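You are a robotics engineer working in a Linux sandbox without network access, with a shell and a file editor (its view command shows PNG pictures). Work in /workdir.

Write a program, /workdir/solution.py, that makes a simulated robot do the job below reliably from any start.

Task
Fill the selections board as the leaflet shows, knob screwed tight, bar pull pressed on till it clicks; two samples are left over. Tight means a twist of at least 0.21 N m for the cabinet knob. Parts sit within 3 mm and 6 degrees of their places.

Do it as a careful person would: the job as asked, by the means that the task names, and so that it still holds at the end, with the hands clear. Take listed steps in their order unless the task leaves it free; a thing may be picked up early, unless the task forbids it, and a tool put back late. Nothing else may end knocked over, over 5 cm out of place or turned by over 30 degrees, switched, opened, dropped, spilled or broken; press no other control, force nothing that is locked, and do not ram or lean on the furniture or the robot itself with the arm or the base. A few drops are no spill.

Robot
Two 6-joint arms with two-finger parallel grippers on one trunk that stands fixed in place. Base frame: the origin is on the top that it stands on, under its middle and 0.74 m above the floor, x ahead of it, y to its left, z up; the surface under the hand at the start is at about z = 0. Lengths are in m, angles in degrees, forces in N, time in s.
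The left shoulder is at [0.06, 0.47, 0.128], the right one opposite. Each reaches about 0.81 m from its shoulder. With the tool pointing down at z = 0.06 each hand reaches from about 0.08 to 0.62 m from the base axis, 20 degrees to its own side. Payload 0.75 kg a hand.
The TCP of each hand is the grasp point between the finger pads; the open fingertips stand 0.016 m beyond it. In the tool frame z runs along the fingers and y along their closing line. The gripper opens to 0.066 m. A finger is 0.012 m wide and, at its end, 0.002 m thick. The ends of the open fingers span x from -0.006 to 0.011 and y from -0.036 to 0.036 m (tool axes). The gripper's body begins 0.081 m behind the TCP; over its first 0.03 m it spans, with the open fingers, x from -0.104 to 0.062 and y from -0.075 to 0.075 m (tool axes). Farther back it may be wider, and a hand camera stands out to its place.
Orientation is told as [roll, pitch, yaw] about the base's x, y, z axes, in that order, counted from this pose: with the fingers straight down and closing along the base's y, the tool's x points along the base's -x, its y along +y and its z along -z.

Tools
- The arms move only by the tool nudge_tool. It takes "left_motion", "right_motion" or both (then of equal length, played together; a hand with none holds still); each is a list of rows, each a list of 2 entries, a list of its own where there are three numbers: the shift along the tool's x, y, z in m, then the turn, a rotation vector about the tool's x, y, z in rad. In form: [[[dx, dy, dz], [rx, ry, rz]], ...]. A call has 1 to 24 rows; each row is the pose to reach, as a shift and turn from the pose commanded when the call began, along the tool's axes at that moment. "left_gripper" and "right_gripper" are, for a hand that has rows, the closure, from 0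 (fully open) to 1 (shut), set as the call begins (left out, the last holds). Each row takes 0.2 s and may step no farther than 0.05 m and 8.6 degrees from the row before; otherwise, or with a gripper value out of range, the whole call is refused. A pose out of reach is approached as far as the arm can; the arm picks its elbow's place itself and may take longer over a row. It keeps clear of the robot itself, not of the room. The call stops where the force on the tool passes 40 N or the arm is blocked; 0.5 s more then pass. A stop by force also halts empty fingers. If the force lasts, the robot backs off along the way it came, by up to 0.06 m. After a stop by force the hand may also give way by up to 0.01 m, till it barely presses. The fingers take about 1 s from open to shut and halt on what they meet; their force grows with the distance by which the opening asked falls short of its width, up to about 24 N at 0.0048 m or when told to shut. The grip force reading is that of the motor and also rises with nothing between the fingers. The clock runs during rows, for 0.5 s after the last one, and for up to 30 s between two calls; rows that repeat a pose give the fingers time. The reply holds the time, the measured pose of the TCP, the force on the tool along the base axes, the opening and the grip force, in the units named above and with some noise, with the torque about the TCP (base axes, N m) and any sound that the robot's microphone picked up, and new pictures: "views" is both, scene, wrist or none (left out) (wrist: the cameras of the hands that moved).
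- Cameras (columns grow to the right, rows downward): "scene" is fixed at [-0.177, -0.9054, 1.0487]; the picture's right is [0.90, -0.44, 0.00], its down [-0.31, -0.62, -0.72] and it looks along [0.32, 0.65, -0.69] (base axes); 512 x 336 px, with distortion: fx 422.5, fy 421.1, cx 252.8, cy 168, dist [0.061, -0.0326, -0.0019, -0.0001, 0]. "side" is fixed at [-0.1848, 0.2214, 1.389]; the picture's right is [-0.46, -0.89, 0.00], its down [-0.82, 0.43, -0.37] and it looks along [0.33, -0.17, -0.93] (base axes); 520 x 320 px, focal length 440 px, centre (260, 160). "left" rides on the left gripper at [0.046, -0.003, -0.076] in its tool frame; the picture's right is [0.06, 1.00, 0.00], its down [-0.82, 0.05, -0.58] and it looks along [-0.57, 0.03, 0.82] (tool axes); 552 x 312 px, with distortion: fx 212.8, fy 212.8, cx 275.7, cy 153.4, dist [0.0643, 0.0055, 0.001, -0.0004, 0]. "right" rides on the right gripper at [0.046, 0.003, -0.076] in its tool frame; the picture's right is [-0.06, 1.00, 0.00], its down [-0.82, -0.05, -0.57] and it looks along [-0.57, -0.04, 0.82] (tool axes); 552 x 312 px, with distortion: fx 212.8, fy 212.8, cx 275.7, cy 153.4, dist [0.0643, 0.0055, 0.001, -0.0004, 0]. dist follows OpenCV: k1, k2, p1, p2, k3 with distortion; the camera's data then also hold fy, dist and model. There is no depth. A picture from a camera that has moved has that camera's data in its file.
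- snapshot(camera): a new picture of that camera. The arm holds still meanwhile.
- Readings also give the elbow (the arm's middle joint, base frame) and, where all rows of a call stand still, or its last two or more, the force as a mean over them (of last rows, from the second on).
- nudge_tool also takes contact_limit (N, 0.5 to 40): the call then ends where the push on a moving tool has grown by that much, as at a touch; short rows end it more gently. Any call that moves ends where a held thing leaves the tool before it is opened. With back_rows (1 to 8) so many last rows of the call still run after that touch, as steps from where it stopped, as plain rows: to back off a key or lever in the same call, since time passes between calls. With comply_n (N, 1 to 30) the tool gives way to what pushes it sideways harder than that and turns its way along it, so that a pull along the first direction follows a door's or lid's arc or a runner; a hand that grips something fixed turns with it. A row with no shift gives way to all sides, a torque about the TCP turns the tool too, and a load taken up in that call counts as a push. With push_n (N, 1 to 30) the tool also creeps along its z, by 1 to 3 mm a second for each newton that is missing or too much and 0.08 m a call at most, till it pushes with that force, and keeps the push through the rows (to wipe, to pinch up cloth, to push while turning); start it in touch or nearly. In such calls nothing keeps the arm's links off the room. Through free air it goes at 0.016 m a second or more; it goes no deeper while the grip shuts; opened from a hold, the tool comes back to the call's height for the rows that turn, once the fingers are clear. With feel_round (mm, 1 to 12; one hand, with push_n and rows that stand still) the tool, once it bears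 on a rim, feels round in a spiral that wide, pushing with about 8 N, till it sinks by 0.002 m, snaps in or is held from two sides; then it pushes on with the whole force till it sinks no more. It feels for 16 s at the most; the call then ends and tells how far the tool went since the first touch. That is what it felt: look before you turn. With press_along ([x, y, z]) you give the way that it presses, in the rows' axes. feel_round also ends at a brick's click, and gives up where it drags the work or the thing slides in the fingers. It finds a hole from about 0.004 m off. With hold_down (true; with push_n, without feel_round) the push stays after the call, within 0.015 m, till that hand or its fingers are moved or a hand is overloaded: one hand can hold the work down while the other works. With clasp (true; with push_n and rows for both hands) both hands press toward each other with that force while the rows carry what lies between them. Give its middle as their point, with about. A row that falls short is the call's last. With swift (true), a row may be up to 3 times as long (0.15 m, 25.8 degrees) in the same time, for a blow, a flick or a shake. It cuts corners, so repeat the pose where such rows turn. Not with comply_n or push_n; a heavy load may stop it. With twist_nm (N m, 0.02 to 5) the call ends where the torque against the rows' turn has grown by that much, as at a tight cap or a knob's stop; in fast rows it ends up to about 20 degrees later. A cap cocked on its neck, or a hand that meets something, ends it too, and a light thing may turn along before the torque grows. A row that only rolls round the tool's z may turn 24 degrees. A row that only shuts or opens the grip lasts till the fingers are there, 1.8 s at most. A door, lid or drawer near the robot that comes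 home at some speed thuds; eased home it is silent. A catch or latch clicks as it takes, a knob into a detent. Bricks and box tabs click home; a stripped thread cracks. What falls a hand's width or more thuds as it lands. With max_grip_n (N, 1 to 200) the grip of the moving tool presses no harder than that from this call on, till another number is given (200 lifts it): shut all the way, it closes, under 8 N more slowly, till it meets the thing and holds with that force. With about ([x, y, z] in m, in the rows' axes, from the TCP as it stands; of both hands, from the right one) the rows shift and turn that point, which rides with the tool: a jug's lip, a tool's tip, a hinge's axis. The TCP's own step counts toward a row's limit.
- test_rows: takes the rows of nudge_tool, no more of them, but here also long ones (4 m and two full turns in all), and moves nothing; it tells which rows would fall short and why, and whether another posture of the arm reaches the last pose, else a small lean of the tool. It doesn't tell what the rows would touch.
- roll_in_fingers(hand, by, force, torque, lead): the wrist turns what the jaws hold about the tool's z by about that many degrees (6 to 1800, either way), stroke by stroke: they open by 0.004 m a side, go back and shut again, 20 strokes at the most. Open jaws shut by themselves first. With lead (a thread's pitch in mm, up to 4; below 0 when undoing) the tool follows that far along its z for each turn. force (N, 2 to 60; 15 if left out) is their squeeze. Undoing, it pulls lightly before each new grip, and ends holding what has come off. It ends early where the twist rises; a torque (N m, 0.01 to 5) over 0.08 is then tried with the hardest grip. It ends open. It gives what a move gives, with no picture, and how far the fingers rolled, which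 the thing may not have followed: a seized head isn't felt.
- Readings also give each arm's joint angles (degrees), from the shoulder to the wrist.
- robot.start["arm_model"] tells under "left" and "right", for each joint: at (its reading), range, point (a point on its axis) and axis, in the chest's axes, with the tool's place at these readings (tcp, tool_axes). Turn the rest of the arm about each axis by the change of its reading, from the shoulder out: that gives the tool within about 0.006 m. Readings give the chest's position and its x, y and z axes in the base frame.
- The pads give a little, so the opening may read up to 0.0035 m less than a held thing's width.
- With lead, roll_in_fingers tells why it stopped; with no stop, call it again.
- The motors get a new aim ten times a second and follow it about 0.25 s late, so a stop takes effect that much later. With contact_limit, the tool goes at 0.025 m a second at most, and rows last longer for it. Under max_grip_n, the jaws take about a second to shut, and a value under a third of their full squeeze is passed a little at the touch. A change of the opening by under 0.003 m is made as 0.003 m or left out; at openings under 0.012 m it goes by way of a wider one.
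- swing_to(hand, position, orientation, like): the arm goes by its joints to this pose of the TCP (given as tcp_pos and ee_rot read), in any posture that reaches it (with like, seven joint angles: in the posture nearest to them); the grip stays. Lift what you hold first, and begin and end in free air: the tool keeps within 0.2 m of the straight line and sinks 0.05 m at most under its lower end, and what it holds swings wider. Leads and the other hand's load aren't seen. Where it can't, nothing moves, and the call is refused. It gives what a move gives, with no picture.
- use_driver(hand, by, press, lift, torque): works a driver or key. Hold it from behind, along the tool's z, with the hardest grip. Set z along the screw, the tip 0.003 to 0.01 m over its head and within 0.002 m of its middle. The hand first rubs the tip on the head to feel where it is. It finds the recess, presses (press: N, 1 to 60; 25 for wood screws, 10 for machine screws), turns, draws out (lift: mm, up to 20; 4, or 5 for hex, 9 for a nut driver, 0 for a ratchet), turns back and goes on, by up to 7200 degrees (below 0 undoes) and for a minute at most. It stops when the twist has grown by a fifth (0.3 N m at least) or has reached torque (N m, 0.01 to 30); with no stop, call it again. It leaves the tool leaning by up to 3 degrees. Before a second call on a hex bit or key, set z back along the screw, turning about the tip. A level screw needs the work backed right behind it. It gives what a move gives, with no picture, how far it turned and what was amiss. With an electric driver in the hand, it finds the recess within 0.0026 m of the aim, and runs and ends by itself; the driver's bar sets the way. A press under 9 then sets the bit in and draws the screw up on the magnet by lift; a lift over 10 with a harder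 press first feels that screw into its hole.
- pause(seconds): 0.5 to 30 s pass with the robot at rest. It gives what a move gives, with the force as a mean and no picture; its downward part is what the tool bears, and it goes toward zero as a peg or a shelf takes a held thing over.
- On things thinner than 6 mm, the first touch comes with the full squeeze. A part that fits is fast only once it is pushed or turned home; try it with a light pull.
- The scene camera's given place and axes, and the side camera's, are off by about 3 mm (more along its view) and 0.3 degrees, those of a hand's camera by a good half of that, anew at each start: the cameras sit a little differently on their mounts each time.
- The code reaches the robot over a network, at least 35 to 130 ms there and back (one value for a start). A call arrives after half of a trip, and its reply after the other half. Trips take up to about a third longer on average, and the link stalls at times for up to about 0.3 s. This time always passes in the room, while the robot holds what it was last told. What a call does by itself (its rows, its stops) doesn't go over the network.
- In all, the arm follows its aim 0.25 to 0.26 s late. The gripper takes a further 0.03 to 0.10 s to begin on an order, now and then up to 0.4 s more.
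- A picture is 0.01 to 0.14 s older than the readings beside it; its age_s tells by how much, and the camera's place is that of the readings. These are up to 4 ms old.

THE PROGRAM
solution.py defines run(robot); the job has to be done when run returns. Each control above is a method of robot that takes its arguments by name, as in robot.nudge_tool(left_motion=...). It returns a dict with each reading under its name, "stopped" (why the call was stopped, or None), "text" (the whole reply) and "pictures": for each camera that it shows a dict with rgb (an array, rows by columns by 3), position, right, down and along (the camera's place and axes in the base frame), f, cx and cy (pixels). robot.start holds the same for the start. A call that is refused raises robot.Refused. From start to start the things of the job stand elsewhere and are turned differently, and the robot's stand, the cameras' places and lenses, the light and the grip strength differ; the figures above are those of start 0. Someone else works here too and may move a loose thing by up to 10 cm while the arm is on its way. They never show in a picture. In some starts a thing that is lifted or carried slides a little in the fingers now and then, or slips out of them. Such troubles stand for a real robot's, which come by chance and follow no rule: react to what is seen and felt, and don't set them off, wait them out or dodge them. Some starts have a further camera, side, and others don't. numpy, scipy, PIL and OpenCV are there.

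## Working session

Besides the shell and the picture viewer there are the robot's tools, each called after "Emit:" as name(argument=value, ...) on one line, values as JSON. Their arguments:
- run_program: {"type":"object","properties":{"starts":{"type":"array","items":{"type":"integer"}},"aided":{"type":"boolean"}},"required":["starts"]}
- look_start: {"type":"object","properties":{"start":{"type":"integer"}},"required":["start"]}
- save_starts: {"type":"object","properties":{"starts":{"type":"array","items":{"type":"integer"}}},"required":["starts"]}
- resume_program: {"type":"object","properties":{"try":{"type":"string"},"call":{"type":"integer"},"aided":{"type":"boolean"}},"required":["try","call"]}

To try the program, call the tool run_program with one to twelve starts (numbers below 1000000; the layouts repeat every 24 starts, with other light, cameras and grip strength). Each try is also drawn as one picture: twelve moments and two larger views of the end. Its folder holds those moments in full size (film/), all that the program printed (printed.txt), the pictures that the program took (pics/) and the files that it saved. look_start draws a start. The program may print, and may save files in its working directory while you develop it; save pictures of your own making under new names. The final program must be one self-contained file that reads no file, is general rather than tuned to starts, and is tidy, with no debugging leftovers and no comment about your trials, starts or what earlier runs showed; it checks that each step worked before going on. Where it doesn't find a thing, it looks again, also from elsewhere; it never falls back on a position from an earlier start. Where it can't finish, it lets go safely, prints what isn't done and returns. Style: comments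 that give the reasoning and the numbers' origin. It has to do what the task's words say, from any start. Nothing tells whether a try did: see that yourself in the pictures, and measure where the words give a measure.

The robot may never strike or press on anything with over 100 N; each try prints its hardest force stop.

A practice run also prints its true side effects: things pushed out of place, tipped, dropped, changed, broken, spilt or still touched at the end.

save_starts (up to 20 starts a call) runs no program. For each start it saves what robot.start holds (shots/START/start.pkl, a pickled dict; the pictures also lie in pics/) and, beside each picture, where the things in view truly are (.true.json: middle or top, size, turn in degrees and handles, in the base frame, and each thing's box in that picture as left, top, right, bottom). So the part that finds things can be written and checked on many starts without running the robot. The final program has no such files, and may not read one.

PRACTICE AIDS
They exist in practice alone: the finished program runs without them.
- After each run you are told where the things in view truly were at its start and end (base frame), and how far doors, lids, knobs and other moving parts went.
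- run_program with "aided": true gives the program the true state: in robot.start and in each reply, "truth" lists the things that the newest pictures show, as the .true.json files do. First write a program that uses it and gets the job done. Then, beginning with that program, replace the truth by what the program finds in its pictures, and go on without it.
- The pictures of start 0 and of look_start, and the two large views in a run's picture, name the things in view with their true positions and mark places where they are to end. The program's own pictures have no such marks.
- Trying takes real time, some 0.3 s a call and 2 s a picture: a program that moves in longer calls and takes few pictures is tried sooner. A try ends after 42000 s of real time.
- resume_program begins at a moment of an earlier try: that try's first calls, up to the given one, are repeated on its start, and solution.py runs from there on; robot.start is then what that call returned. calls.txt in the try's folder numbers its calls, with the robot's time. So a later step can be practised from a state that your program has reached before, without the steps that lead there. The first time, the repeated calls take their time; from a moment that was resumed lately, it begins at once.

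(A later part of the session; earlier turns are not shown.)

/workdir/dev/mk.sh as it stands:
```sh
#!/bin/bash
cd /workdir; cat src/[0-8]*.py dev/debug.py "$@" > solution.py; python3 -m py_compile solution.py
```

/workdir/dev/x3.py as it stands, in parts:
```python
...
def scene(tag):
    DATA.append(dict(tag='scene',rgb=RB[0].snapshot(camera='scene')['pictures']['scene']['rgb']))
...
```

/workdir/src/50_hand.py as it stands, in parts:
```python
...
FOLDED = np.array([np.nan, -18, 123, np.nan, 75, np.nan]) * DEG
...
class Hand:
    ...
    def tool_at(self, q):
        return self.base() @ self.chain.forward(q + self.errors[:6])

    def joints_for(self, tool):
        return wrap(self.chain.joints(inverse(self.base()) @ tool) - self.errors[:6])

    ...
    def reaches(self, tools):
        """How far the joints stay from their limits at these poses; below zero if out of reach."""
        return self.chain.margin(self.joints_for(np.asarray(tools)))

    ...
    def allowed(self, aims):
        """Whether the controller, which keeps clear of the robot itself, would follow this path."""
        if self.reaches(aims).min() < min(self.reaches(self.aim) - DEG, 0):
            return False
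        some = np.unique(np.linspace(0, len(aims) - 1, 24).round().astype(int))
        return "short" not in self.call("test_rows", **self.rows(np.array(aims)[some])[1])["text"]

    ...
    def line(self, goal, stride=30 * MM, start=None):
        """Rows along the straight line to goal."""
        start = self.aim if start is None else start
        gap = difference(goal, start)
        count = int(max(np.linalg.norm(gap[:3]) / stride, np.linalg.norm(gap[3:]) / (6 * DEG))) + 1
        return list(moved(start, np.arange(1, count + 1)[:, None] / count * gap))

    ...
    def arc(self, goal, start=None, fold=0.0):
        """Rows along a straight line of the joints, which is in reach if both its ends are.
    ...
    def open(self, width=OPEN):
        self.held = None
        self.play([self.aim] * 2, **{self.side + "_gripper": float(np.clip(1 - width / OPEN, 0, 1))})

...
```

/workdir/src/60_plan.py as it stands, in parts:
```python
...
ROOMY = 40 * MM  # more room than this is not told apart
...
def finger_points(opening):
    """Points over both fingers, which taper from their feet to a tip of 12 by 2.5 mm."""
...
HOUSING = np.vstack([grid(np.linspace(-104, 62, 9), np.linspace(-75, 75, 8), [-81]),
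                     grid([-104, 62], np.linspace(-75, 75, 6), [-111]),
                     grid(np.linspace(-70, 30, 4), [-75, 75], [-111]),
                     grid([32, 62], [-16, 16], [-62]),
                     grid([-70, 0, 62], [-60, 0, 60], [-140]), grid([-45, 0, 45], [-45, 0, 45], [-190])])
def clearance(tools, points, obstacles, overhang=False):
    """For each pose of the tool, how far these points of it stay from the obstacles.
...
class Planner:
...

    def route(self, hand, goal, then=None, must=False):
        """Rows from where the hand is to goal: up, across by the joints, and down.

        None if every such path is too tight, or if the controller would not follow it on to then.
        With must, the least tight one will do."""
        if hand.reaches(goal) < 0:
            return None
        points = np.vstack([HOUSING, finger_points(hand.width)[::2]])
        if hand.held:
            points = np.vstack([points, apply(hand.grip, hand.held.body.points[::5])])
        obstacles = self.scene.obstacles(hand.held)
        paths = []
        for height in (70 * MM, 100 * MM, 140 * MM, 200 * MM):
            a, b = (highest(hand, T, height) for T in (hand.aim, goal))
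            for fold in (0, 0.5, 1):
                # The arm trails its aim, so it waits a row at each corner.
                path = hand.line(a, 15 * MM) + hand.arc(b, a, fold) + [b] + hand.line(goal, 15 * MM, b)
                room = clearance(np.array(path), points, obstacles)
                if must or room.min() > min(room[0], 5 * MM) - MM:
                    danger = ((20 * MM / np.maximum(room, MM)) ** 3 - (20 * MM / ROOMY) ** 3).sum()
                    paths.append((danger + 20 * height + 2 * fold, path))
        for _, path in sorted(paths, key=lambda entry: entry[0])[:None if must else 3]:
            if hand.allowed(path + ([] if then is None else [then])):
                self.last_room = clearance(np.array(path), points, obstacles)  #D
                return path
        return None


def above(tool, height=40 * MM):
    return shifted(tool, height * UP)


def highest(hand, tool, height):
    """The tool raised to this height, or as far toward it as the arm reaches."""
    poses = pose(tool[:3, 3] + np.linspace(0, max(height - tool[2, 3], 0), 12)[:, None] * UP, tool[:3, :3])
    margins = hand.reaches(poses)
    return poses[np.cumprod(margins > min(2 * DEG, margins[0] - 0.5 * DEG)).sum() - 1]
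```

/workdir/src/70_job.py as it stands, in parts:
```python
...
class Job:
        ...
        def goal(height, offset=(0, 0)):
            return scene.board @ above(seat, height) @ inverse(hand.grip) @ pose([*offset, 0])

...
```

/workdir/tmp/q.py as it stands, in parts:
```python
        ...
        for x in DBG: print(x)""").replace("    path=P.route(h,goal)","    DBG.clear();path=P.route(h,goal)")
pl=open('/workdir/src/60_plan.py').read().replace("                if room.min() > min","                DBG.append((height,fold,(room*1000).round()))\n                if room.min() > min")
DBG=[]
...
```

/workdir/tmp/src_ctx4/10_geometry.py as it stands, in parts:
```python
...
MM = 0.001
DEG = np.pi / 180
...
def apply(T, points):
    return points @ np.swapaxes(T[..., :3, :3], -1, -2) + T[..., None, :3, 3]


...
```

```bash
cd /workdir && python3 - <<'E'
def sub(f,a,b,n=1):
    s=open(f).read(); assert s.count(a)==1,(f,a,s.count(a))
    open(f,'w').write(s.replace(a,b))
def between(f,a,b,new):
    s=open(f).read();i=s.index(a);j=s.index(b,i);open(f,'w').write(s[:i]+new+s[j:])
P='src/60_plan.py';H='src/50_hand.py'
between(P,'    def route(self','def above(','''    def route(self, hand, goal, then=None, must=False):
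        """Rows from where the hand is to goal.

        None if every path is too tight, or if the controller would not follow it on to then.
        With must, the least tight one will do."""
        if hand.reaches(goal) < 0:
            return None
        points = np.vstack([HOUSING, finger_points(hand.width)[::2]])
        if hand.held:
            points = np.vstack([points, apply(hand.grip, hand.held.body.points[::5])])
        obstacles = self.scene.obstacles(hand.held)
        found, roomy = [], False
        for count, (path, detour) in enumerate(paths(hand, goal)):
            room = clearance(np.array(path), points, obstacles)
            roomy |= room.min() > min(room[0], room[-1], 16 * MM) - 2 * MM
            if must or room.min() > min(room[0], room[-1], 6 * MM) - MM:
                danger = ((20 * MM / np.maximum(room, MM)) ** 3 - (20 * MM / ROOMY) ** 3).sum()
                found.append((danger + detour, path))
            if roomy and count >= 11:
                break
        for _, path in sorted(found, key=lambda entry: entry[0])[:12 if must else 3]:
            if hand.allowed(path + ([] if then is None else [then])):
                self.last_room = clearance(np.array(path), points, obstacles)  #D
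                return path
        return None


def paths(hand, goal):
    """Ways to goal that go up, across by the joints, and down, each with a cost for its detour.

    Twelve plain ones come first. The others bend, so that the gripper's wide body turns
    sooner or later, where it would swing into the leaflet or the mast."""
    random = np.random.default_rng(0)
    for bent in [False] + [True] * 6:
        for height in (70 * MM, 100 * MM, 140 * MM, 200 * MM):
            a, b = (highest(hand, T, height) for T in (hand.aim, goal))
            for fold in (0, 0.5, 1):
                across = hand.arc(b, a, fold)
                if bent:
                    first, last = hand.joints_for(np.array([a, b]))
                    q = first + random.uniform(0, 1, 4)[[0, 1, 1, 2, 1, 3]] * (last - first)
                    via = hand.tool_at(q + fold * random.uniform() * np.nan_to_num(FOLDED - q))
                    across = hand.arc(via, a) + hand.arc(b, via)
                # The arm trails its aim, so it waits a row at each corner.
                yield hand.line(a, 15 * MM) + across + [b] + hand.line(goal, 15 * MM, b), 20 * height + 2 * fold


''')
E
(THR=13.5 python3 tmp/p.py 0 1 2 3 4 5 6 7 8 9 10 11 > tmp/p1.txt & THR=13.5 python3 tmp/p.py 12 13 14 15 16 17 18 19 20 21 22 23 > tmp/p2.txt; wait); cat tmp/p1.txt tmp/p2.txt | sed 's/pull:r c[56]\.. l-36 o9 ->\[[^]]*\]$//' | cut -c1-420
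```

```text
0 6 
   NO ROUTE
1 7 orange:r c1.6 l-10 o9 room-1000,24; 
2 7 teal:r c4.5 l0 o9 ->[-180.  -32.]; 
3 6 
4 6 
5 7 pull:r c10.1 l-10 o9 ->[ 156. -432.]; 
6 6 
7 6 knob:r c6.1 l-10 o9 ->[ 108. -272.]; 
8 7 
9 7 
10 6 pull:r c8.8 l-36 o9 ->[ 132. -320.]
11 6 
12 7 pull:r c9.4 l0 o9 ->[ 124. -306.]; 
13 6 
14 7 
15 8 teal:r c5.5 l-10 o9 ->[-156.  -32.] room36,12; knob:r c5.0 l-10 o9 ->[ 180. -368.]; 
16 6 
17 8 teal:r c5.8 l-10 o9 ->[-180. -128.]; pull:r c9.3 l0 o9 ->[ 204. -432.]; 
18 7 teal:r c5.5 l-10 o9 ->[-156.  -32.]; pull:r c9.4 l0 o9 ->[ 172. -354.]; 
19 7 pull:r c9.4 l0 o9 ->[ 156. -432.]; 
20 6 
21 7 teal:r c6.2 l0 o9 ->[-180. -152.]; 
22 7 pull:r c9.4 l0 o9 ->[ 156. -432.]; 
23 7 
```

```bash
cd /workdir && python3 - <<'E'
def sub(f,a,b,n=1):
    s=open(f).read(); assert s.count(a)==1,(f,a,s.count(a))
    open(f,'w').write(s.replace(a,b))
P='src/60_plan.py'
sub(P,'''                    via = hand.tool_at(q + fold''','''                    q[0] += random.uniform(-1, 1) * 35 * DEG
                    via = hand.tool_at(q + fold''')
sub(P,'''                across = hand.arc(b, a, fold)
                if bent:
''','''                if not bent:
                    across = hand.arc(b, a, fold)
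                else:
''')
sub(P,'''The others bend, so that the gripper's wide body turns
    sooner or later, where it would swing into the leaflet or the mast."""''','''The others bend at random, for the gripper's wide body may have
    to turn sooner, later or elsewhere so as not to swing into the leaflet or the mast."""''')
E
(THR=13.5 python3 tmp/p.py 1 15 20 > tmp/p1.txt & THR=13.5 python3 tmp/p.py 17 21 2 > tmp/p2.txt; wait); cat tmp/p1.txt tmp/p2.txt | sed 's/pull:r c[56]\.. l-36 o9 ->\[[^]]*\]$//' | cut -c1-420; dev/mk.sh
```

```text
1 7 
15 8 teal:r c5.5 l-10 o9 ->[-156.  -32.]; knob:r c5.0 l-10 o9 ->[ 180. -368.]; 
20 6 
17 8 teal:r c5.8 l-10 o9 ->[-180. -128.]; pull:r c9.3 l0 o9 ->[ 204. -432.]; 
21 7 teal:r c6.2 l0 o9 ->[-180. -152.]; 
2 7 teal:r c4.5 l0 o9 ->[-180.  -32.]; 
```

Emit:
run_program(starts=[2,1,17,7], aided=true)

```text
start 2: the program ran to its end; ended at 1462 s after 917 calls; force stops 0; side effects: none; picture: runs/021_start2/film.png
truly, at the start (base frame, m): oak flooring sample middle [0.518, 0.463, 0.01], turned -89.0 degrees; walnut flooring sample middle [0.344, 0.283, 0.01], turned -94.0 degrees; marble counter sample middle [0.229, 0.447, 0.01], turned -46.0 degrees; granite counter sample middle [0.218, 0.324, 0.01], turned -137.0 degrees; teal hexagon tile middle [0.109, -0.196, 0.009], turned 135.0 degrees; orange hexagon tile middle [0.316, -0.211, 0.009], turned 38.0 degrees; green paint puck middle [0.13, -0.298, 0.009], turned 146.0 degrees; blue paint puck middle [0.379, -0.332, 0.009], turned 71.0 degrees; yellow paint puck middle [0.574, -0.294, 0.009], turned 56.0 degrees; knob backplate middle [0.482, -0.439, 0.005], turned -18.0 degrees; cabinet knob middle [0.311, -0.33, 0.015], turned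 -19.0 degrees; bar pull middle [0.459, -0.25, 0.007], turned -71.0 degrees; ash flooring sample middle [0.36, 0.35, 0.01], turned -90.0 degrees; selections leaflet middle [0.56, 0.072, 0.133], turned -83.0 degrees; selections board middle [0.305, 0.04, 0.023], turned -90.0 degrees; pink paint puck middle [0.222, -0.26, 0.009], turned -90.0 degrees
truly, at the end (base frame, m): oak flooring sample middle [0.345, 0.175, 0.022], turned -90.0 degrees; walnut flooring sample middle [0.345, 0.108, 0.022], turned 90.0 degrees; marble counter sample middle [0.377, 0.04, 0.022], turned -90.0 degrees; granite counter sample middle [0.313, 0.04, 0.022], turned -90.0 degrees; teal hexagon tile middle [0.237, 0.175, 0.021], turned -90.0 degrees; orange hexagon tile middle [0.237, 0.108, 0.021], turned -90.0 degrees; green paint puck middle [0.236, 0.028, 0.021], turned 101.0 degrees; blue paint puck middle [0.237, -0.032, 0.021], turned 116.0 degrees; yellow paint puck middle [0.238, -0.092, 0.021], turned -107.0 degrees; knob backplate middle [0.345, -0.054, 0.03], turned 73.0 degrees; cabinet knob middle [0.348, -0.103, 0.045], turned -65.0 degrees; bar pull middle [0.459, -0.25, 0.007], turned -71.0 degrees; ash flooring sample middle [0.36, 0.35, 0.01], turned -90.0 degrees; selections leaflet middle [0.56, 0.072, 0.133], turned -83.0 degrees
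marble: the marble is not where it was
knob: the knob has not stayed at its place
knob: the knob is not where it was
knob: the knob is not where it was
knob: the knob is not where it was
knob: the knob is not where it was
Giving up: the knob could not be fitted, and the later steps have to wait for it
Not done: knob, pull
calls 917 t 1462.0

start 1: the program ran to its end; ended at 1400 s after 816 calls; force stops 0; side effects: none; picture: runs/021_start1/film.png
truly, at the start (base frame, m): oak flooring sample middle [0.286, 0.391, 0.01], turned -102.0 degrees; walnut flooring sample middle [0.254, 0.169, 0.01], turned -73.0 degrees; marble counter sample middle [0.094, 0.326, 0.01], turned -19.0 degrees; granite counter sample middle [0.099, 0.228, 0.01], turned 3.0 degrees; teal hexagon tile middle [0.101, -0.34, 0.009], turned 1.0 degrees; orange hexagon tile middle [0.043, -0.108, 0.009], turned -94.0 degrees; green paint puck middle [0.259, -0.281, 0.009], turned -125.0 degrees; blue paint puck middle [0.231, -0.498, 0.009], turned -92.0 degrees; yellow paint puck middle [0.538, -0.368, 0.009], turned 132.0 degrees; knob backplate middle [0.232, -0.569, 0.005], turned 161.0 degrees; cabinet knob middle [0.393, -0.301, 0.015], turned 91.0 degrees; bar pull middle [0.33, -0.397, 0.007], turned -66.0 degrees; selections leaflet middle [0.501, -0.002, 0.133], turned -85.0 degrees; selections board middle [0.255, -0.06, 0.023], turned -90.0 degrees; pink paint puck middle [0.172, -0.36, 0.009], turned -90.0 degrees; ash flooring sample middle [0.31, 0.25, 0.01], turned -90.0 degrees
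truly, at the end (base frame, m): oak flooring sample middle [0.296, 0.073, 0.022], turned -90.0 degrees; walnut flooring sample middle [0.295, 0.007, 0.022], turned 90.0 degrees; marble counter sample middle [0.327, -0.062, 0.022], turned 180.0 degrees; granite counter sample middle [0.263, -0.061, 0.022], turned -90.0 degrees; teal hexagon tile middle [0.188, 0.074, 0.021], turned 150.0 degrees; orange hexagon tile middle [0.188, 0.007, 0.021], turned -90.0 degrees; green paint puck middle [0.188, -0.073, 0.021], turned 179.0 degrees; blue paint puck middle [0.187, -0.133, 0.021], turned -33.0 degrees; yellow paint puck middle [0.188, -0.193, 0.021], turned -147.0 degrees; knob backplate middle [0.295, -0.156, 0.03], turned -76.0 degrees; cabinet knob middle [0.295, -0.157, 0.049], turned 16.0 degrees; bar pull middle [0.295, -0.208, 0.047], turned -90.0 degrees; pink paint puck middle [0.172, -0.36, 0.009], turned -90.0 degrees; ash flooring sample middle [0.31, 0.25, 0.01], turned -90.0 degrees; porch column middle [0.378, 0.745, 0.024], turned -90.0 degrees; selections board middle [0.256, -0.061, 0.023], turned -90.0 degrees
knob: the right arm could not follow a path
knob: the right arm could not follow a path
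The board is filled.
calls 816 t 1400.2

start 17: the program ran to its end; ended at 1494 s after 860 calls; force stops 0; side effects: none; picture: runs/021_start17/film.png
truly, at the start (base frame, m): oak flooring sample middle [0.448, 0.443, 0.01], turned 77.0 degrees; walnut flooring sample middle [0.41, 0.202, 0.01], turned -172.0 degrees; marble counter sample middle [0.213, 0.425, 0.01], turned -101.0 degrees; granite counter sample middle [0.272, 0.273, 0.01], turned 138.0 degrees; teal hexagon tile middle [0.334, -0.408, 0.009], turned -47.0 degrees; orange hexagon tile middle [0.085, -0.01, 0.009], turned 2.0 degrees; green paint puck middle [0.074, -0.174, 0.009], turned 5.0 degrees; blue paint puck middle [0.129, -0.343, 0.009], turned -47.0 degrees; yellow paint puck middle [0.427, -0.09, 0.009], turned 90.0 degrees; knob backplate middle [0.206, -0.199, 0.005], turned 163.0 degrees; cabinet knob middle [0.083, -0.277, 0.015], turned -55.0 degrees; bar pull middle [0.346, -0.253, 0.007], turned 122.0 degrees; selections board middle [0.255, 0.04, 0.023], turned -90.0 degrees; ash flooring sample middle [0.31, 0.35, 0.01], turned -90.0 degrees; selections leaflet middle [0.568, 0.096, 0.133], turned -92.0 degrees; pink paint puck middle [0.172, -0.26, 0.009], turned -90.0 degrees
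truly, at the end (base frame, m): oak flooring sample middle [0.294, 0.174, 0.022], turned 90.0 degrees; walnut flooring sample middle [0.294, 0.106, 0.022], turned 90.0 degrees; marble counter sample middle [0.326, 0.039, 0.022], turned -180.0 degrees; granite counter sample middle [0.262, 0.039, 0.022], turned 180.0 degrees; teal hexagon tile middle [0.187, 0.174, 0.021], turned 150.0 degrees; orange hexagon tile middle [0.187, 0.107, 0.021], turned -150.0 degrees; green paint puck middle [0.186, 0.027, 0.021], turned -86.0 degrees; blue paint puck middle [0.185, -0.033, 0.021], turned -48.0 degrees; yellow paint puck middle [0.186, -0.093, 0.021], turned 0.0 degrees; knob backplate middle [0.293, -0.056, 0.03], turned -166.0 degrees; cabinet knob middle [0.294, -0.056, 0.05], turned 6.0 degrees; bar pull middle [0.293, -0.107, 0.047], turned 90.0 degrees; ash flooring sample middle [0.31, 0.35, 0.01], turned -90.0 degrees; pink paint puck middle [0.172, -0.26, 0.009], turned -90.0 degrees; selections leaflet middle [0.568, 0.096, 0.133], turned -92.0 degrees
pull: the pull has not clicked
pull: the pull has not clicked
The board is filled.
calls 860 t 1494.0

start 7: the program ran to its end; ended at 1664 s after 1007 calls; force stops 0; side effects: none; picture: runs/021_start7/film.png
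truly, at the start (base frame, m): oak flooring sample middle [0.296, 0.427, 0.01], turned -53.0 degrees; walnut flooring sample middle [0.394, 0.225, 0.01], turned -88.0 degrees; marble counter sample middle [0.1, 0.218, 0.01], turned 129.0 degrees; granite counter sample middle [0.206, 0.229, 0.01], turned -105.0 degrees; teal hexagon tile middle [0.039, -0.092, 0.009], turned 127.0 degrees; orange hexagon tile middle [0.411, -0.495, 0.009], turned -100.0 degrees; green paint puck middle [0.314, -0.444, 0.009], turned 163.0 degrees; blue paint puck middle [0.082, -0.32, 0.009], turned 153.0 degrees; yellow paint puck middle [0.491, -0.286, 0.009], turned -173.0 degrees; knob backplate middle [0.135, -0.005, 0.005], turned 41.0 degrees; cabinet knob middle [0.464, -0.035, 0.015], turned -22.0 degrees; bar pull middle [0.505, -0.2, 0.007], turned -109.0 degrees; selections board middle [0.305, -0.01, 0.023], turned -90.0 degrees; ash flooring sample middle [0.36, 0.3, 0.01], turned -90.0 degrees; pink paint puck middle [0.222, -0.31, 0.009], turned -90.0 degrees; selections leaflet middle [0.611, 0.064, 0.133], turned -91.0 degrees
truly, at the end (base frame, m): oak flooring sample middle [0.345, 0.124, 0.022], turned -90.0 degrees; walnut flooring sample middle [0.344, 0.057, 0.022], turned -90.0 degrees; marble counter sample middle [0.376, -0.01, 0.022], turned -90.0 degrees; granite counter sample middle [0.312, -0.011, 0.022], turned -91.0 degrees; teal hexagon tile middle [0.237, 0.125, 0.021], turned -30.0 degrees; orange hexagon tile middle [0.236, 0.058, 0.021], turned 89.0 degrees; green paint puck middle [0.235, -0.022, 0.021], turned 148.0 degrees; blue paint puck middle [0.235, -0.082, 0.021], turned 120.0 degrees; yellow paint puck middle [0.235, -0.143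, 0.021], turned -99.0 degrees; knob backplate middle [0.344, -0.105, 0.03], turned -156.0 degrees; cabinet knob middle [0.344, -0.106, 0.05], turned -79.0 degrees; bar pull middle [0.343, -0.157, 0.047], turned -90.0 degrees; ash flooring sample middle [0.36, 0.3, 0.01], turned -90.0 degrees; pink paint puck middle [0.222, -0.31, 0.009], turned -90.0 degrees; porch column middle [0.428, 0.795, 0.024], turned -90.0 degrees
teal: the teal is not where it was
backplate: the backplate has slipped out of the fingers
pull: the pull has not clicked
pull: the pull has not clicked
The board is filled.
calls 1007 t 1664.2
```

```bash
cd /workdir && awk '/plan knob/{f=1} f' runs/021_start2/log.txt | cut -c1-200 | head -60
```

```text
536 plan knob right 0.9 lean 0 0 open [50. 50.] True [  26.    1.  130.    2.   49.   -8.   53.   33.   72.    2.   75. -101.]
540    lead [ 0.2  1.4  1.2  0.4 -0.1  0.1] [ 0.09  0.51  0.34 -0.61 -0.26  0.56]
541 loose knob [-0.6  1.5  1.4 -0.   0.   0. ] 1.63
542    lead [ 0.   0.1  0.3  0.1 -0.1 -0. ] [ 0.07  0.57  0.3  -0.6  -0.2   0.53]
543    lead [-0.3 -0.5 -0.3  0.1 -0.   0.2] [ 0.12  0.6   0.23 -0.64 -0.13  0.71]
544 loose knob [ 0.6  0.4 -2.3 -0.   0.   0. ] 1.54
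545    lead [-0.1  0.2 -0.8  0.   0.1  0.2] [ 0.12  0.55  0.22 -0.68 -0.09  0.79]
546 loose knob [-0.2 -0.2  0.2 -0.   0.  -0. ] 1.58
546 take knob right [ 0.1 -0.3 -1.1  0.1 -0.1  0.1] 4
549   held [-0.1 -0.2 -1.2 -0.1 -0.   0. ] 0.6 0.52
553   held [ 0.3 -0.1 -1.7 -0.1  0.2  0. ] 0.68 0.56
553   board 4 [ 0.2  0.4  0.4 -0.  -0.  -0.1] 0.88
554    lead [ 0.9 -0.3 -0.1 -0.1 -0.5 -0.1] [ 0.03  0.51  0.16 -0.02 -0.01  0.18]
556   held [ 0.8 -0.2 -2.2 -0.   0.4  0. ] 0.72 0.52
556   board 1 [ 0.1  0.4  0.4 -0.1 -0.  -0. ] 0.83
556    lead [ 0.5 -0.7 -0.5 -0.1 -0.1 -0.1] [0.05 0.53 0.07 0.08 0.07 0.13]
556  hover [ 1.2 -1.   0.  -0.2 -0.4 -0.1]
558   held [ 0.9 -0.1 -2.4 -0.   0.5  0. ] 0.72 0.72
558   board 1 [ 0.2  0.4  0.4 -0.1 -0.  -0. ] 0.85
558    lead [ 0.7 -0.8  0.4 -0.3  0.1 -0.1] [ 0.1   0.46  0.23  0.1  -0.17  0.14]
558  hover [ 0.6 -1.   0.6 -0.3  0.1 -0. ]
560   held [ 1.  -0.2 -2.3 -0.1  0.8  0. ] 0.72 0.48
560   board 1 [ 0.1  0.3  0.2 -0.1 -0.1 -0.1] 0.82
560    lead [ 0.9  0.6 -0.6 -0.  -0.   0.1] [ 0.11  0.37  0.34  0.11 -0.2   0.21]
560  hover [ 1.   0.7 -0.6 -0.2 -0.2  0.2]
562   held [ 0.9 -0.2 -2.3 -0.1  0.7  0. ] 0.72 0.56
562   board 1 [ 0.2  0.4  0.4 -0.1 -0.  -0.1] 0.82
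562    lead [ 0.5 -0.4 -2.1 -0.1  0.2 -0. ] [ 0.15  0.27  0.36  0.08 -0.2   0.24]
562  hover [ 0.4 -0.6 -2.2 -0.1  0.3 -0. ]
566 pushed knob -1.2 [5.2 4.9 9.3] 
570   held [ 0.8 -0.3 -2.1 -0.1  0.8  0. ] 0.68 0.52
570   board 1 [ 0.1  0.3  0.5 -0.1 -0.  -0.1] 0.84
570    lead [-1.9  0.1  0.2  0.2  0.  -0. ] [ 0.1   0.38  0.18  0.04 -0.08  0.19]
570  hover [-1.9  0.4 -0.1  0.1 -0.1 -0. ]
572   held [ 0.7 -0.2 -2.3 -0.  -0.   0. ] 0.72 0.56
572   board 1 [ 0.2  0.3  0.4 -0.1 -0.1 -0.1] 0.83
572    lead [-0.1 -0.4  1.2  0.2 -0.2 -0.3] [ 0.1   0.49  0.08  0.05 -0.01  0.08]
572  hover [-0.3 -0.3  1.4  0.6  0.5 -0.3]
574   held [ 0.6 -0.1 -2.4 -0.  -0.2  0. ] 0.72 0.6
574   board 1 [ 0.1  0.4  0.5 -0.1 -0.1 -0.1] 0.82
574    lead [ 0.4  1.5  0.8 -0.1  0.1  0.2] [ 0.09  0.36  0.35  0.03 -0.2   0.15]
574  hover [0.3 1.3 0.9 0.  0.3 0.2]
576   held [ 0.7 -0.1 -2.4 -0.  -0.   0. ] 0.72 0.52
576   board 1 [ 0.1  0.4  0.4 -0.1 -0.  -0.1] 0.83
576    lead [ 0.5 -0.5 -0.5 -0.2  0.1 -0.1] [ 0.1   0.3   0.42  0.05 -0.3   0.13]
576  hover [ 0.5 -0.6 -0.4 -0.3 -0.1 -0.1]
580 pushed knob -1.1 [ 2.2  2.  10.1] 
584   held [ 0.8 -0.3 -2.2 -0.1  0.6  0. ] 0.68 0.6
584   board 1 [ 0.   0.4  0.5 -0.1 -0.  -0.1] 0.82
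584    lead [ 0.1 -0.6  0.1  0.  -0.   0. ] [ 0.12  0.34  0.37  0.06 -0.28  0.15]
584  hover [ 0.4 -0.5 -0.1 -0.3 -0.5 -0. ]
586   held [ 0.9 -0.3 -2.2 -0.1  0.6  0. ] 0.68 0.56
586   board 1 [ 0.2  0.4  0.3 -0.1 -0.  -0.1] 0.83
586    lead [-0.7 -0.2 -0.6 -0.2  0.1 -0.2] [ 0.09  0.31  0.37  0.08 -0.32  0.05]
586  hover [-0.8 -0.2 -0.4 -0.2  0.1 -0.1]
588   held [ 0.9 -0.2 -2.3 -0.1  0.7  0. ] 0.68 0.52
588   board 1 [ 0.1  0.5  0.4 -0.1 -0.  -0.1] 0.83
588    lead [ 0.4 -0.4  0.6  0.1  0.   0.1] [ 0.12  0.35  0.35  0.06 -0.31  0.12]
588  hover [ 0.5 -0.5  0.5 -0.  -0.1  0.1]
590   held [ 0.9 -0.2 -2.3 -0.1  0.7  0. ] 0.68 0.48
```

```bash
cd /workdir && for s in 1 17 7; do echo == $s; awk '/plan knob/{f=1} f' runs/021_start$s/log.txt | grep -v "  board\|  held\|  lead\|  at$\|loose\|  fit" | cut -c1-220 | head -75; done
```

```text
== 1
436 plan knob right 1.0 lean 0 0 open [50. 50.] True [  26.   14.  111.    0.   54.   69.   52.   13.  104.    0.   62. -100.]
445 take knob right [-1.  -0.3  0.2 -0.1 -0.1  0.2] 3
455  hover [-0.1 -1.3  1.   0.1  0.2 -0.1]
457  hover [-0.1 -0.5  0.  -0.2 -0.2 -0.1]
459  hover [ 0.3  0.   0.5 -0.2 -0.3  0.1]
463 pushed knob -0.3 [ 1.4 -3.3 13.4] 
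467  hover [ 0.2 -0.4 -0.3 -0.6 -1.2 -0.2]
471 pushed knob -4.5 [-1.4 -2.1  1.7] 
477 seated knob [ 0.   0.8  0.4  2.6  0.3 -0. ] 1.62 rise 1.1 T[ 40. -95.  56.] y31.0 t0
487  stroke False 0.009549939621775822 0.0298 [-0.2  0.5  0.4] T[ 40. -95.  55.] y142.0 t0
493  stroke False 0.06068642534674945 0.0292 [-0.5  0.2 -1.2] T[ 40. -95.  54.] y-154.0 t0
499  stroke False 0.019712018260875937 0.0283 [-0.1  0.6 -1.9] T[ 40. -95.  53.] y-84.0 t0
505  stroke False 0.011876826550743617 0.0283 [-0.4 -0.7 -2.9] T[ 40. -95.  52.] y-23.0 t0
511  stroke False 0.04180249887218443 0.0283 [-0.7 -0.7 -3.6] T[ 40. -95.  52.] y37.0 t0
517  stroke False 0.07186331259531822 0.0283 [-1.3 -0.7 -4.6] T[ 39. -95.  51.] y97.0 t0
523  stroke False 0.06257845925555224 0.029 [-1.3 -1.1 -4.5] T[ 39. -96.  50.] y157.0 t0
529 !! nudge_tool ['stopped in row 7 (right hand): the torque grew by the amount asked; the commanded pose is now the measured one']
529  stroke True 0.0166451034118497 0.0244 [-3.3  9.8 -1.6] T[  36. -100.   50.] y21.0 t0
539  twists [0.19 0.19 0.2  0.24 0.25 0.39]
540 !! nudge_tool ["right hand out of reach, approached as far as the arm can: row 1 (row 1: the arm can't take that pose from this posture; short by 0.0 m and 4.0 degrees)"]
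540 TROUBLE the right arm could not follow a path T[ 40. -96.  49.] y17.0 t0
604 survey [152.1  49.9   4.6] ash:MISSING pink:[ -84. -300.   -2.]1.8 pull:[  68. -322.    4.]1.7
613  stroke False 0.15994756452106496 0.0315 [-0.3  1.5  0. ] T[ 40. -97.  49.] y17.0 t0
618 !! nudge_tool ['stopped in row 4 (right hand): the torque grew by the amount asked; the commanded pose is now the measured one']
618  stroke True -0.03792395952601474 0.0311 [-5.2  2.9 -0.9] T[ 40. -97.  49.] y16.0 t0
625  twists [0.16 0.29 0.41]
626 !! nudge_tool ["right hand out of reach, approached as far as the arm can: row 1 (row 1: the arm can't take that pose from this posture; short by 0.0 m and 3.0 degrees)"]
626 TROUBLE the right arm could not follow a path T[ 40. -97.  49.] y16.0 t0
691 survey [151.6  48.7   4.8] ash:MISSING pink:[ -83. -300.   -3.]1.8 pull:[  68. -321.    4.]1.7
699 !! nudge_tool ['stopped in row 3 (right hand): the torque grew by the amount asked; the commanded pose is now the measured one']
699  stroke True -0.14002203015715095 0.0315 [ 0.6 -0.5  1. ] T[ 40. -97.  49.] y16.0 t0
707  twists [0.14 0.27 0.34 0.55]
717 seated knob [ 0.4 -0.2 -0.1 -0.9 -1.3  0. ] 1.64 rise 0.3 T[ 40. -97.  49.] y16.0 t0
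719 plan pull right 5.8 lean -36 54 open [31. 31.] False [ -10.    9.  132.   33.   64.   33.   -9.   31.  105.   58.   69. -136.]
728 take pull right [-0.2  0.5  0.1 -0.1 -0.2  0.1] 3
737 put pull [ 0.4  0.6 -0.3  0.2 -0.1 -0.4]
741 plan pull right 1.0 lean 0 0 open [31. 31.] True [ 17.  14. 109.   0.  56.  15.  49.   5. 115.   0.  59.  47.]
750 take pull right [-1.4  0.4  0.3  0.1  0.2  0.1] 3
759  hover [ 1.4  1.7 -0.9  0.1 -0.7 -0.1]
761  hover [-0.3  0.3  0.6 -0.  -0.1  0.2]
763 pushed pull -3.7 [ 0.1  0.3 17.9] 
765  hover [-0.1 -0.8  0.5 -0.2 -0.3 -0.1]
767  hover [ 0.8 -0.3 -1.1  0.1 -0.1 -0.1]
769  hover [-1.   0.5  0.   0.1  0.2 -0. ]
771  hover [ 0.2  0.1 -0.6 -0.2 -0.2  0.1]
773 pushed pull -4.1 [-0.6  0.3 17.3] 
775  hover [-0.1  0.4  1.4  0.1 -0.8 -0.1]
777  hover [ 1.1 -1.1  0.4 -0.2  0.2 -0.1]
779  hover [-0.2 -0.1  0.3  0.2 -0.2 -0.2]
781 pushed pull -3.6 [-2.9 -2.8 19.4] 
783  hover [-0.6  0.9  0.3  0.1  0.   0.1]
785  hover [ 0.6  0.  -0.6  0.  -0.2  0.1]
787  hover [-0.1 -0.3  1.2  0.  -0.  -0. ]
789  hover [ 0.1 -0.  -0.8  0.1 -0.   0. ]
791 pushed pull -9.2 [ 1.4 -0.5  4.2] 
797 seated pull [ 1.8  0.  -2.  -0.   0.2 -0.1] 1.94 rise -1.8 T[  40. -148.   48.] y-90.0 t0
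804  press [-0.2 -0.   1.8 -0.1  0.3  0. ] [2.6 3.  7.9] 
805  press [0.6 0.3 1.7 0.1 0.2 0. ] [ 0.5 -0.3 11.5] 
806  press [0.6 0.5 1.6 0.2 0.1 0. ] [ 0.2  0.5 18.4] 
807  press [0.6 0.7 1.6 0.3 0.1 0. ] [-3.5 -2.8 21.2] 
808 !! nudge_tool ['heard: snap']
808  press [ 0.7  1.2  0.8  0.4 -0.1 -0.1] [-4.  -3.2 20.8] heard: snap
814 seated pull [ 0.   0.9 -1.4  1.4  0.3 -0.1] 1.69 rise -1.0 T[  40. -148.   47.] y-90.0 t0
== 17
485 plan knob right 0.9 lean 0 0 open [50. 50.] True [  80.  -16.  148.   -3.   50.    6.   60.   29.   79.   -3.   74. -105.]
494 take knob right [ 1.1  0.7 -0.2 -0.  -0.  -0.2] 4
503  hover [ 0.8  0.6  0.3 -0.  -0.1  0. ]
505  hover [ 0.3  0.1 -0.3 -0.   0.   0. ]
509 pushed knob -4.4 [1.8 1.1 6.4] 
515 seated knob [ 0.1 -2.1 -0.2 -6.6 -0.4  0. ] 1.67 rise 1.5 T[ 40. -95.  55.] y137.0 t0
525  stroke False 0.05800676774015086 0.0292 [-0.3 -2.  -2.3] T[ 40. -95.  54.] y-116.0 t0
531  stroke False 0.07223965756334663 0.029 [-0.5 -0.7 -3.3] T[ 40. -95.  53.] y-54.0 t0
537  stroke False 0.039026731223459066 0.0283 [-0.5  1.5 -4. ] T[ 40. -95.  53.] y15.0 t0
543  stroke False 0.04787196826274009 0.0281 [-0.5 -1.4 -4.8] T[ 40. -95.  52.] y76.0 t0
549  stroke False 0.04012927335138233 0.0283 [-0.6 -1.1 -5.5] T[ 40. -95.  51.] y136.0 t0
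555  stroke False 0.06774942873293069 0.0283 [-0.7 -1.6 -6. ] T[ 40. -96.  50.] y-163.0 t0
561  stroke False 0.2023716372822408 0.0292 [-1.6 -1.4 -6.7] T[ 39. -96.  50.] y7.0 t0
566 !! nudge_tool ['stopped in row 6 (right hand): the torque grew by the amount asked; the commanded pose is now the measured one']
566  stroke True -0.11374631647380035 0.0292 [-3.1  0.5 -6.5] T[ 39. -96.  50.] y6.0 t0
573  twists [0.16 0.3  0.42]
583 seated knob [ 0.3 -0.1  0.2 -0.5 -1.1  0. ] 1.62 rise 0.5 T[ 39. -96.  50.] y5.0 t0
585 plan pull right 9.3 lean 0 0 open [31. 31.] False [ 38.  14. 112.  -3.  55.   7.  15.  23.  98.  -3.  60.  15.]
593 take pull right [ 0.   0.4 -0.1  0.2 -0.1 -0.1] 3
600 put pull [ 0.2 -0.3 -2.8 -0.2 -0.1 -0.1]
604 plan pull right 5.8 lean -36 54 open [31. 31.] False [ 30.  28.  98. -35.  78. -45.  37.  34.  98. -62.  73. 131.]
612 take pull right [-0.3 -0.3 -0.1  0.  -0.1 -0.4] 3
621 put pull [ 0.5 -0.3 -0.7 -0.1 -0.3  0.1]
625 plan pull right 1.0 lean 0 0 open [31. 31.] True [ 13.  18. 102.  -3.  61. -17.  58.  19.  94.  -3.  69.  58.]
634 take pull right [ 0.6  1.  -0.9 -0.1 -0.1 -0.1] 3
643  hover [ 1.1  0.3 -1.  -0.  -0.2 -0.1]
645  hover [-1.3 -0.1 -0.3  0.   0.2 -0. ]
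647  hover [ 0.6  0.3  0.4  0.  -0.2  0.1]
649  hover [-0.1 -0.7 -0.8  0.   0.  -0.1]
651 pushed pull -3.1 [-1.6 -1.6 14.3] 
653  hover [ 0.3  1.1  0.5  0.1 -0.2 -0.4]
655  hover [-0.9  0.2 -1.1  0.   0.  -0. ]
657  hover [0.2 0.1 0.7 0.  0.1 0.1]
659 pushed pull -3.1 [ 0.9  1.4 15.1] 
661  hover [ 0.6 -0.   0.8 -0.  -0.3  0.2]
663  hover [ 1.2 -0.2 -0.2  0.  -0.  -0.1]
665  hover [ 0.2 -0.6 -0.2 -0.1  0.  -0.1]
667  hover [ 0.1  0.7  0.4 -0.1  0.   0. ]
669 pushed pull -3.0 [ 2.7  2.3 15.5] 
671  hover [-3.8  0.7 -3.2  0.1  4.1  0.3]
673  hover [-0.4 -0.4  0.9  0.1  1.3 -0.3]
675  hover [ 0.2  0.2 -0.2 -0.1  0.1  0.1]
677 pushed pull -8.6 [2.2 1.8 4.7] 
683 seated pull [ 2.3 -0.  -2.9 -0.3 -0.2 -0.1] 1.93 rise -2.7 T[  38. -147.   48.] y90.0 t0
690  press [ 0.1 -0.6  1.6 -0.1  0.1  0.2] [1.3 1.8 4.8] 
691  press [ 0.2 -0.3  1.4 -0.   0.   0.1] [-1.9 -1.5  8. ] 
692  press [ 0.9  0.8  1.3  0.3 -0.2  0. ] [ 2.1  1.8 14.2] 
693  press [ 1.1  1.   1.4  0.4 -0.2  0. ] [-0.5 -0.5 17.2] 
694  press [ 0.6  2.7  1.6  0.9 -0.5 -0.1] [ 1.6  2.8 19.5] 
695  press [ 0.5  3.3  1.7  0.9 -0.6  0. ] [-0.3  2.  24.8] 
696  press [ 0.4  3.3  1.7  1.1 -0.7  0. ] [ 1.1  1.2 27.2] 
697  press [ 0.4  3.3  1.7  1.2 -0.8  0. ] [-0.7  0.1 29.1] 
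698  press [ 0.4  3.3  1.9  1.3 -0.8  0. ] [-2.  -1.3 35.2] 
700 TROUBLE the pull has not clicked T[  39. -148.   48.] y90.0 t0
761 survey [218.9  57.9  -2. ] ash:[ 55. 310.   0.]1.8 pink:[ -83. -300.   -1.]1.8
768  press [0.8 0.5 1.5 0.1 0.2 0.1] [1.3 1.5 3.9] 
769  press [1.3 1.  1.4 0.3 0.1 0.1] [3.8 3.6 9.7] 
770  press [ 1.2  1.7  1.4  0.5 -0.1 -0.1] [ 3.3  4.8 15.5] 
771  press [ 0.9  2.9  1.5  0.8 -0.2 -0. ] [ 2.   3.5 17.1] 
772  press [ 0.6  4.4  1.3  1.1 -0.3 -0. ] [ 1.   4.  17.5] 
773  press [ 0.4  4.8  1.4  1.3 -0.5 -0. ] [ 0.5  1.1 21.9] 
774  press [ 0.4  4.7  1.4  1.3 -0.5 -0. ] [-0.3  3.3 27. ] 
775  press [ 0.4  4.7  1.4  1.4 -0.6  0.1] [-0.8 -1.  30.4] 
776  press [ 0.4  4.7  1.4  1.5 -0.6 -0. ] [-1.8 -1.9 33.1] 
777  press [ 0.3  4.6  1.5  1.8 -0.8 -0.1] [-2.1 -1.5 38.5] 
779 TROUBLE the pull has not clicked T[  39. -147.   48.] y90.0 t0
840 survey [219.1  57.9  -2.1] ash:[ 55. 310.   0.]1.6 pink:[ -83. -299.   -1.]1.8
847  press [-0.  -0.8  1.5 -0.1 -0.1  0.2] [2.3 3.1 6.4] 
848  press [ 0.2 -0.5  1.4 -0.  -0.3  0.2] [1.7 0.9 9.1] 
849  press [ 0.6  0.3  1.4  0.3 -0.4 -0.1] [ 2.   1.5 13.3] 
850  press [ 0.6  0.4  1.4  0.3 -0.4 -0.1] [ 1.3  2.9 18. ] 
851  press [ 0.5  0.5  1.4  0.6 -0.5 -0.2] [-2.1 -2.5 20.4] 
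852 !! nudge_tool ['heard: snap']
852  press [ 0.4  0.8  0.4  0.5 -0.6 -0.2] [-2.4 -4.9 22.7] heard: snap
858 seated pull [-0.  -0.  -1.4 -2.   0.3 -0.2] 1.53 rise -1.0 T[  38. -147.   47.] y90.0 t0
== 7
641 plan knob right 6.0 lean -10 -10 open [50. 50.] False [  50.   49.   51.  -10.   70. -141.    8.   24.   96.   -6.   68.   -4.]
657 take knob right [ 0.  -2.2  0.5  0.1  0.1  0.1] 8
666 put knob [ 0.1 -1.1  2.8 -0.1 -0.2  0. ]
670 plan knob right 0.8 lean 0 0 open [50. 50.] True [  7.  17. 105.  -4.  54.  -5.  53.  25.  85.  -4.  67. -95.]
680 take knob right [ 0.1  0.7  0.  -0.1 -0.   0.2] 4
690  hover [ 0.6  0.   0.9  0.2 -0.  -0.1]
692  hover [ 0.4 -0.1 -1.2 -0.2 -0.   0.2]
694  hover [ 0.5  0.2  0.1  0.2 -0.1  0.1]
696  hover [-0.9 -0.8  0.5 -0.1  0.  -0.1]
700 pushed knob -4.4 [-0.3 -2.8  4.8] 
706 seated knob [ 0.2  0.7 -0.4  2.3 -0.4 -0. ] 1.56 rise 0.2 T[ 40. -95.  55.] y35.0 t0
716  stroke False -0.00090422585030554 0.0285 [ 0.1  1.1 -0.9] T[ 40. -95.  54.] y161.0 t0
722  stroke False 0.021758926844387825 0.0282 [-0.6 -2.  -3. ] T[ 39. -95.  53.] y-138.0 t0
728  stroke False 0.0939164011332229 0.0282 [-0.5 -0.8 -3.7] T[ 39. -95.  52.] y-78.0 t0
734  stroke False 0.06188439933157997 0.0282 [-1.5 -1.6 -4.4] T[ 39. -96.  52.] y-18.0 t0
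740  stroke False 0.09427196834425337 0.0282 [-1.5 -1.3 -4.9] T[ 39. -96.  51.] y43.0 t0
746  stroke False 0.1192690046703721 0.0285 [-1.5 -1.2 -5.3] T[ 39. -96.  50.] y103.0 t0
752 !! nudge_tool ['stopped in row 4 (right hand): the torque grew by the amount asked; the commanded pose is now the measured one']
752  stroke True -0.11024843736789168 0.0294 [-1.2 -1.  -5.3] T[ 38. -96.  50.] y-78.0 t0
760  twists [0.18 0.29 0.31 0.39]
770 seated knob [ 0.3 -0.1  0.4 -0.5 -1.1 -0. ] 1.67 rise 0.8 T[ 38. -96.  50.] y-79.0 t0
772 plan pull right 6.2 lean -36 54 open [31. 31.] False [  26.   25.  105.   46.   31.   98.   -4.   30.  107.   57.   65. -131.]
782 take pull right [-0.2 -0.7  0.2  0.2 -0.3 -0.1] 4
791 put pull [ 0.6  0.9  0.5  0.2  0.2 -0.3]
795 plan pull right 1.0 lean 0 0 open [31. 31.] True [ 22.  15. 108.  -4.  55.  25.  51.  16.  98.  -4.  63.  53.]
806 take pull right [-0.7  0.6 -0.2 -0.2 -0.  -0.1] 4
815  hover [ 0.2 -1.7 -0.  -0.1 -0.3 -0. ]
817  hover [-0.3  1.3  1.1  0.   0.1  0.3]
819  hover [ 1.4 -1.2 -0.3  0.1  0.1 -0.1]
821  hover [0.1 0.9 0.2 0.1 0.2 0. ]
823 pushed pull -9.4 [0.1 0.1 3.7] 
829 seated pull [ 1.3  0.5 -1.   0.1 -0.4 -0.1] 1.93 rise -0.7 T[  38. -147.   48.] y-90.0 t0
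836  press [-0.8  1.   1.4  0.   0.2  0.1] [3.6 3.6 7.4] 
837  press [-0.4  1.3  1.4  0.1  0.1  0.1] [ 2.8  3.1 11.3] 
838  press [ 0.2  1.8  1.3  0.3 -0.1  0. ] [ 3.   1.9 15.5] 
839  press [ 0.1  2.1  1.3  0.4 -0.2 -0. ] [-1.5 -0.5 20.4] 
840  press [-0.2  3.6  1.3  0.7 -0.4 -0. ] [-3.2 -1.5 21.5] 
841  press [-0.4  4.9  1.4  0.8 -0.5 -0. ] [-2.1 -0.7 23.8] 
842  press [-0.5  4.9  1.4  1.  -0.7 -0.1] [-0.6  0.2 26.9] 
843  press [-0.5  4.9  1.4  1.1 -0.8 -0.1] [-3.6 -1.7 31.4] 
844  press [-0.6  4.9  1.4  1.4 -1.  -0.1] [-3.1 -2.4 35.8] 
846 TROUBLE the pull has not clicked T[  38. -147.   48.] y-91.0 t0
907 survey [212.6  76.3  -1.2] ash:[ 55. 309.   1.]1.6 pink:[ -83. -300.   -2.]1.7
914  press [-0.9  0.7  2.5 -0.1  0.2 -0.1] [ 0.6 -1.1  4.2] 
915  press [-0.5  1.3  1.7  0.1 -0.1 -0.2] [ 3.1  3.2 10.3] 
916  press [-0.4  1.5  1.6  0.2 -0.1 -0.2] [ 1.7  2.3 13.2] 
917  press [-0.5  3.   1.5  0.6 -0.4 -0.1] [ 1.2  2.9 17.5] 
918  press [-0.6  3.3  1.6  0.8 -0.5 -0.1] [-0.2  0.7 18.6] 
919  press [-1.   5.1  1.6  1.2 -0.4  0.1] [-0.6 -0.9 19.8] 
920  press [-1.   5.1  1.5  1.3 -0.5  0.1] [-0.5  0.5 26.7] 
921  press [-1.   5.1  1.5  1.4 -0.6  0.1] [-2.7 -2.  31.8] 
922  press [-1.   5.2  1.5  1.5 -0.6 -0.1] [-4.8 -1.7 35.7] 
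924 TROUBLE the pull has not clicked T[  38. -147.   48.] y-90.0 t0
985 survey [212.5  76.   -1.3] ash:[ 55. 309.  -1.]1.5 pink:[ -84. -300.   -1.]1.8
992  press [ 1.  -1.   1.5  0.   0.   0. ] [0.8 0.6 6.3] 
993  press [ 1.9 -0.4  1.5  0.3 -0.3 -0.3] [ 2.5  1.9 11.6] 
994  press [ 1.9 -0.3  1.4  0.3 -0.3 -0.4] [ 2.1  1.3 15.8] 
995  press [ 2.  -0.3  1.4  0.5 -0.5 -0.4] [-0.5 -0.6 20.2] 
996  press [ 1.9 -0.3  1.4  0.7 -0.6 -0.4] [-1.1 -0.6 22.4] 
997  press [ 1.8 -0.2  1.4  0.7 -0.7 -0.4] [-1.6 -1.3 23.2] 
998  press [ 1.8  0.1  1.2  0.7 -0.7 -0.4] [-4.8 -5.7 29.8] 
999 !! nudge_tool ['heard: snap']
999  press [ 1.2 -0.8  0.   0.7 -0.8 -0.6] [-4.7 -6.3 32.7] heard: snap
1005 seated pull [-0.   0.1 -1.1 -1.6  0.1 -0.3] 1.62 rise -0.9 T[  38. -147.   47.] y-90.0 t0
```

```bash
cd /workdir && awk '/plan knob/{f=1} f' runs/021_start2/log.txt | grep -v "  board\|  held\|  lead\|  at$" | cut -c1-200 | tail -n +14 | head -60; python3 dev/show.py 021_start2 556 590 546 549
```

```text
576  hover [ 0.5 -0.6 -0.4 -0.3 -0.1 -0.1]
580 pushed knob -1.1 [ 2.2  2.  10.1] 
584  hover [ 0.4 -0.5 -0.1 -0.3 -0.5 -0. ]
586  hover [-0.8 -0.2 -0.4 -0.2  0.1 -0.1]
588  hover [ 0.5 -0.5  0.5 -0.  -0.1  0.1]
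590  hover [ 0.7 -0.9  0.2 -0.   0.  -0.1]
594 pushed knob -0.9 [2.4 0.2 9.2] 
598  hover [-1.3 -0.1 -0.6  0.1 -0.   0.2]
600  hover [-0.4  0.6  0.1  0.2 -0.1  0.2]
602  hover [-1.3 -0.1  0.4 -0.  -0.  -0. ]
604  hover [ 0.6 -0.3 -1.5 -0.2 -0.1  0.1]
608 pushed knob -1.3 [ 2.4 -0.6  8.8] 
612  hover [ 0.4  0.5 -0.5  0.  -0.1 -0. ]
614  hover [-1.3  0.6 -2.3 -1.8 -3.5  0. ]
616  hover [-0.2  0.8  0.6 -0.2 -1.   0.1]
618  hover [-1.9  0.7  0.1 -0.2 -0.2 -0. ]
622 pushed knob -5.2 [1.8 1.5 5.6] 
628   fit [-0.   0.6 -1.9  0.6 -0.7 -0. ] 0.15 0.09
628   fit [ -0.6   3.   -1.2 -11.1  13.6  -0. ] 0.26 0.49
628 seated knob [ -0.6   3.   -1.2 -11.1  13.6  -0. ] 0.49 rise 2.8 T[  43. -143.   45.] y-65.0 t180
628 TROUBLE the knob has not stayed at its place T[  43. -143.   45.] y-65.0 t180
689 survey [162.6  20.3   6.9] ash:[ 55. 309.   2.]1.5 pink:[ -83. -300.   -2.]1.7 knob:[ 114. -305.   -4.]1.2 pull:[ 148. -274.    5.]1.7
691 plan knob right 1.2 lean 0 0 open [50. 50.] True [  27.   20.  101.    2.   58.   -7.   53.   33.   72.    2.   75. -101.]
697 loose knob [-2.1 -0.5  0.5 -0.  -0.   0. ] 0.38
697 TROUBLE the knob is not where it was T[  43. -143.   45.] y-65.0 t180
761 survey [163.   20.5   6.8] ash:[ 55. 309.   3.]1.5 pink:[ -83. -300.   -3.]1.8 knob:[ 113. -304.   -7.]1.3 pull:[ 148. -274.    6.]1.7
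763 plan knob right 1.1 lean 0 0 open [50. 50.] True [  28.   21.  101.    2.   58.   -7.   53.   33.   72.    2.   75. -101.]
769 loose knob [-0.8 -1.8 -0.4 -0.   0.   0. ] 0.3
769 TROUBLE the knob is not where it was T[  43. -143.   45.] y-65.0 t180
833 survey [162.6  20.3   6.6] ash:[ 56. 310.   0.]1.6 pink:[ -83. -300.   -3.]1.8 knob:[  40. -143.   24.]1.3 pull:[ 149. -274.    4.]1.6
835 plan knob right 1.0 lean 9 0 open [50. 50.] True [  46.   24.   90.   12.   63.    7.   53.   33.   72.    2.   75. -101.]
840 loose knob [ 1.1  6.2 -4.7 10.9 -1.5  0.2] 0.78
840 TROUBLE the knob is not where it was T[  43. -143.   45.] y-65.0 t180
904 survey [162.6  20.5   6.9] ash:[ 55. 309.   2.]1.5 pink:[ -83. -300.   -3.]1.8 knob:[ 113. -304.   -5.]1.2 pull:[ 148. -274.    5.]1.7
906 plan knob right 1.1 lean 0 0 open [50. 50.] True [  28.   21.  101.    2.   58.    8.   53.   33.   72.    2.   75. -101.]
912 loose knob [-1.6 -0.   0.   0.  -0.   0. ] 0.5
912 TROUBLE the knob is not where it was T[  43. -143.   45.] y-65.0 t180
```

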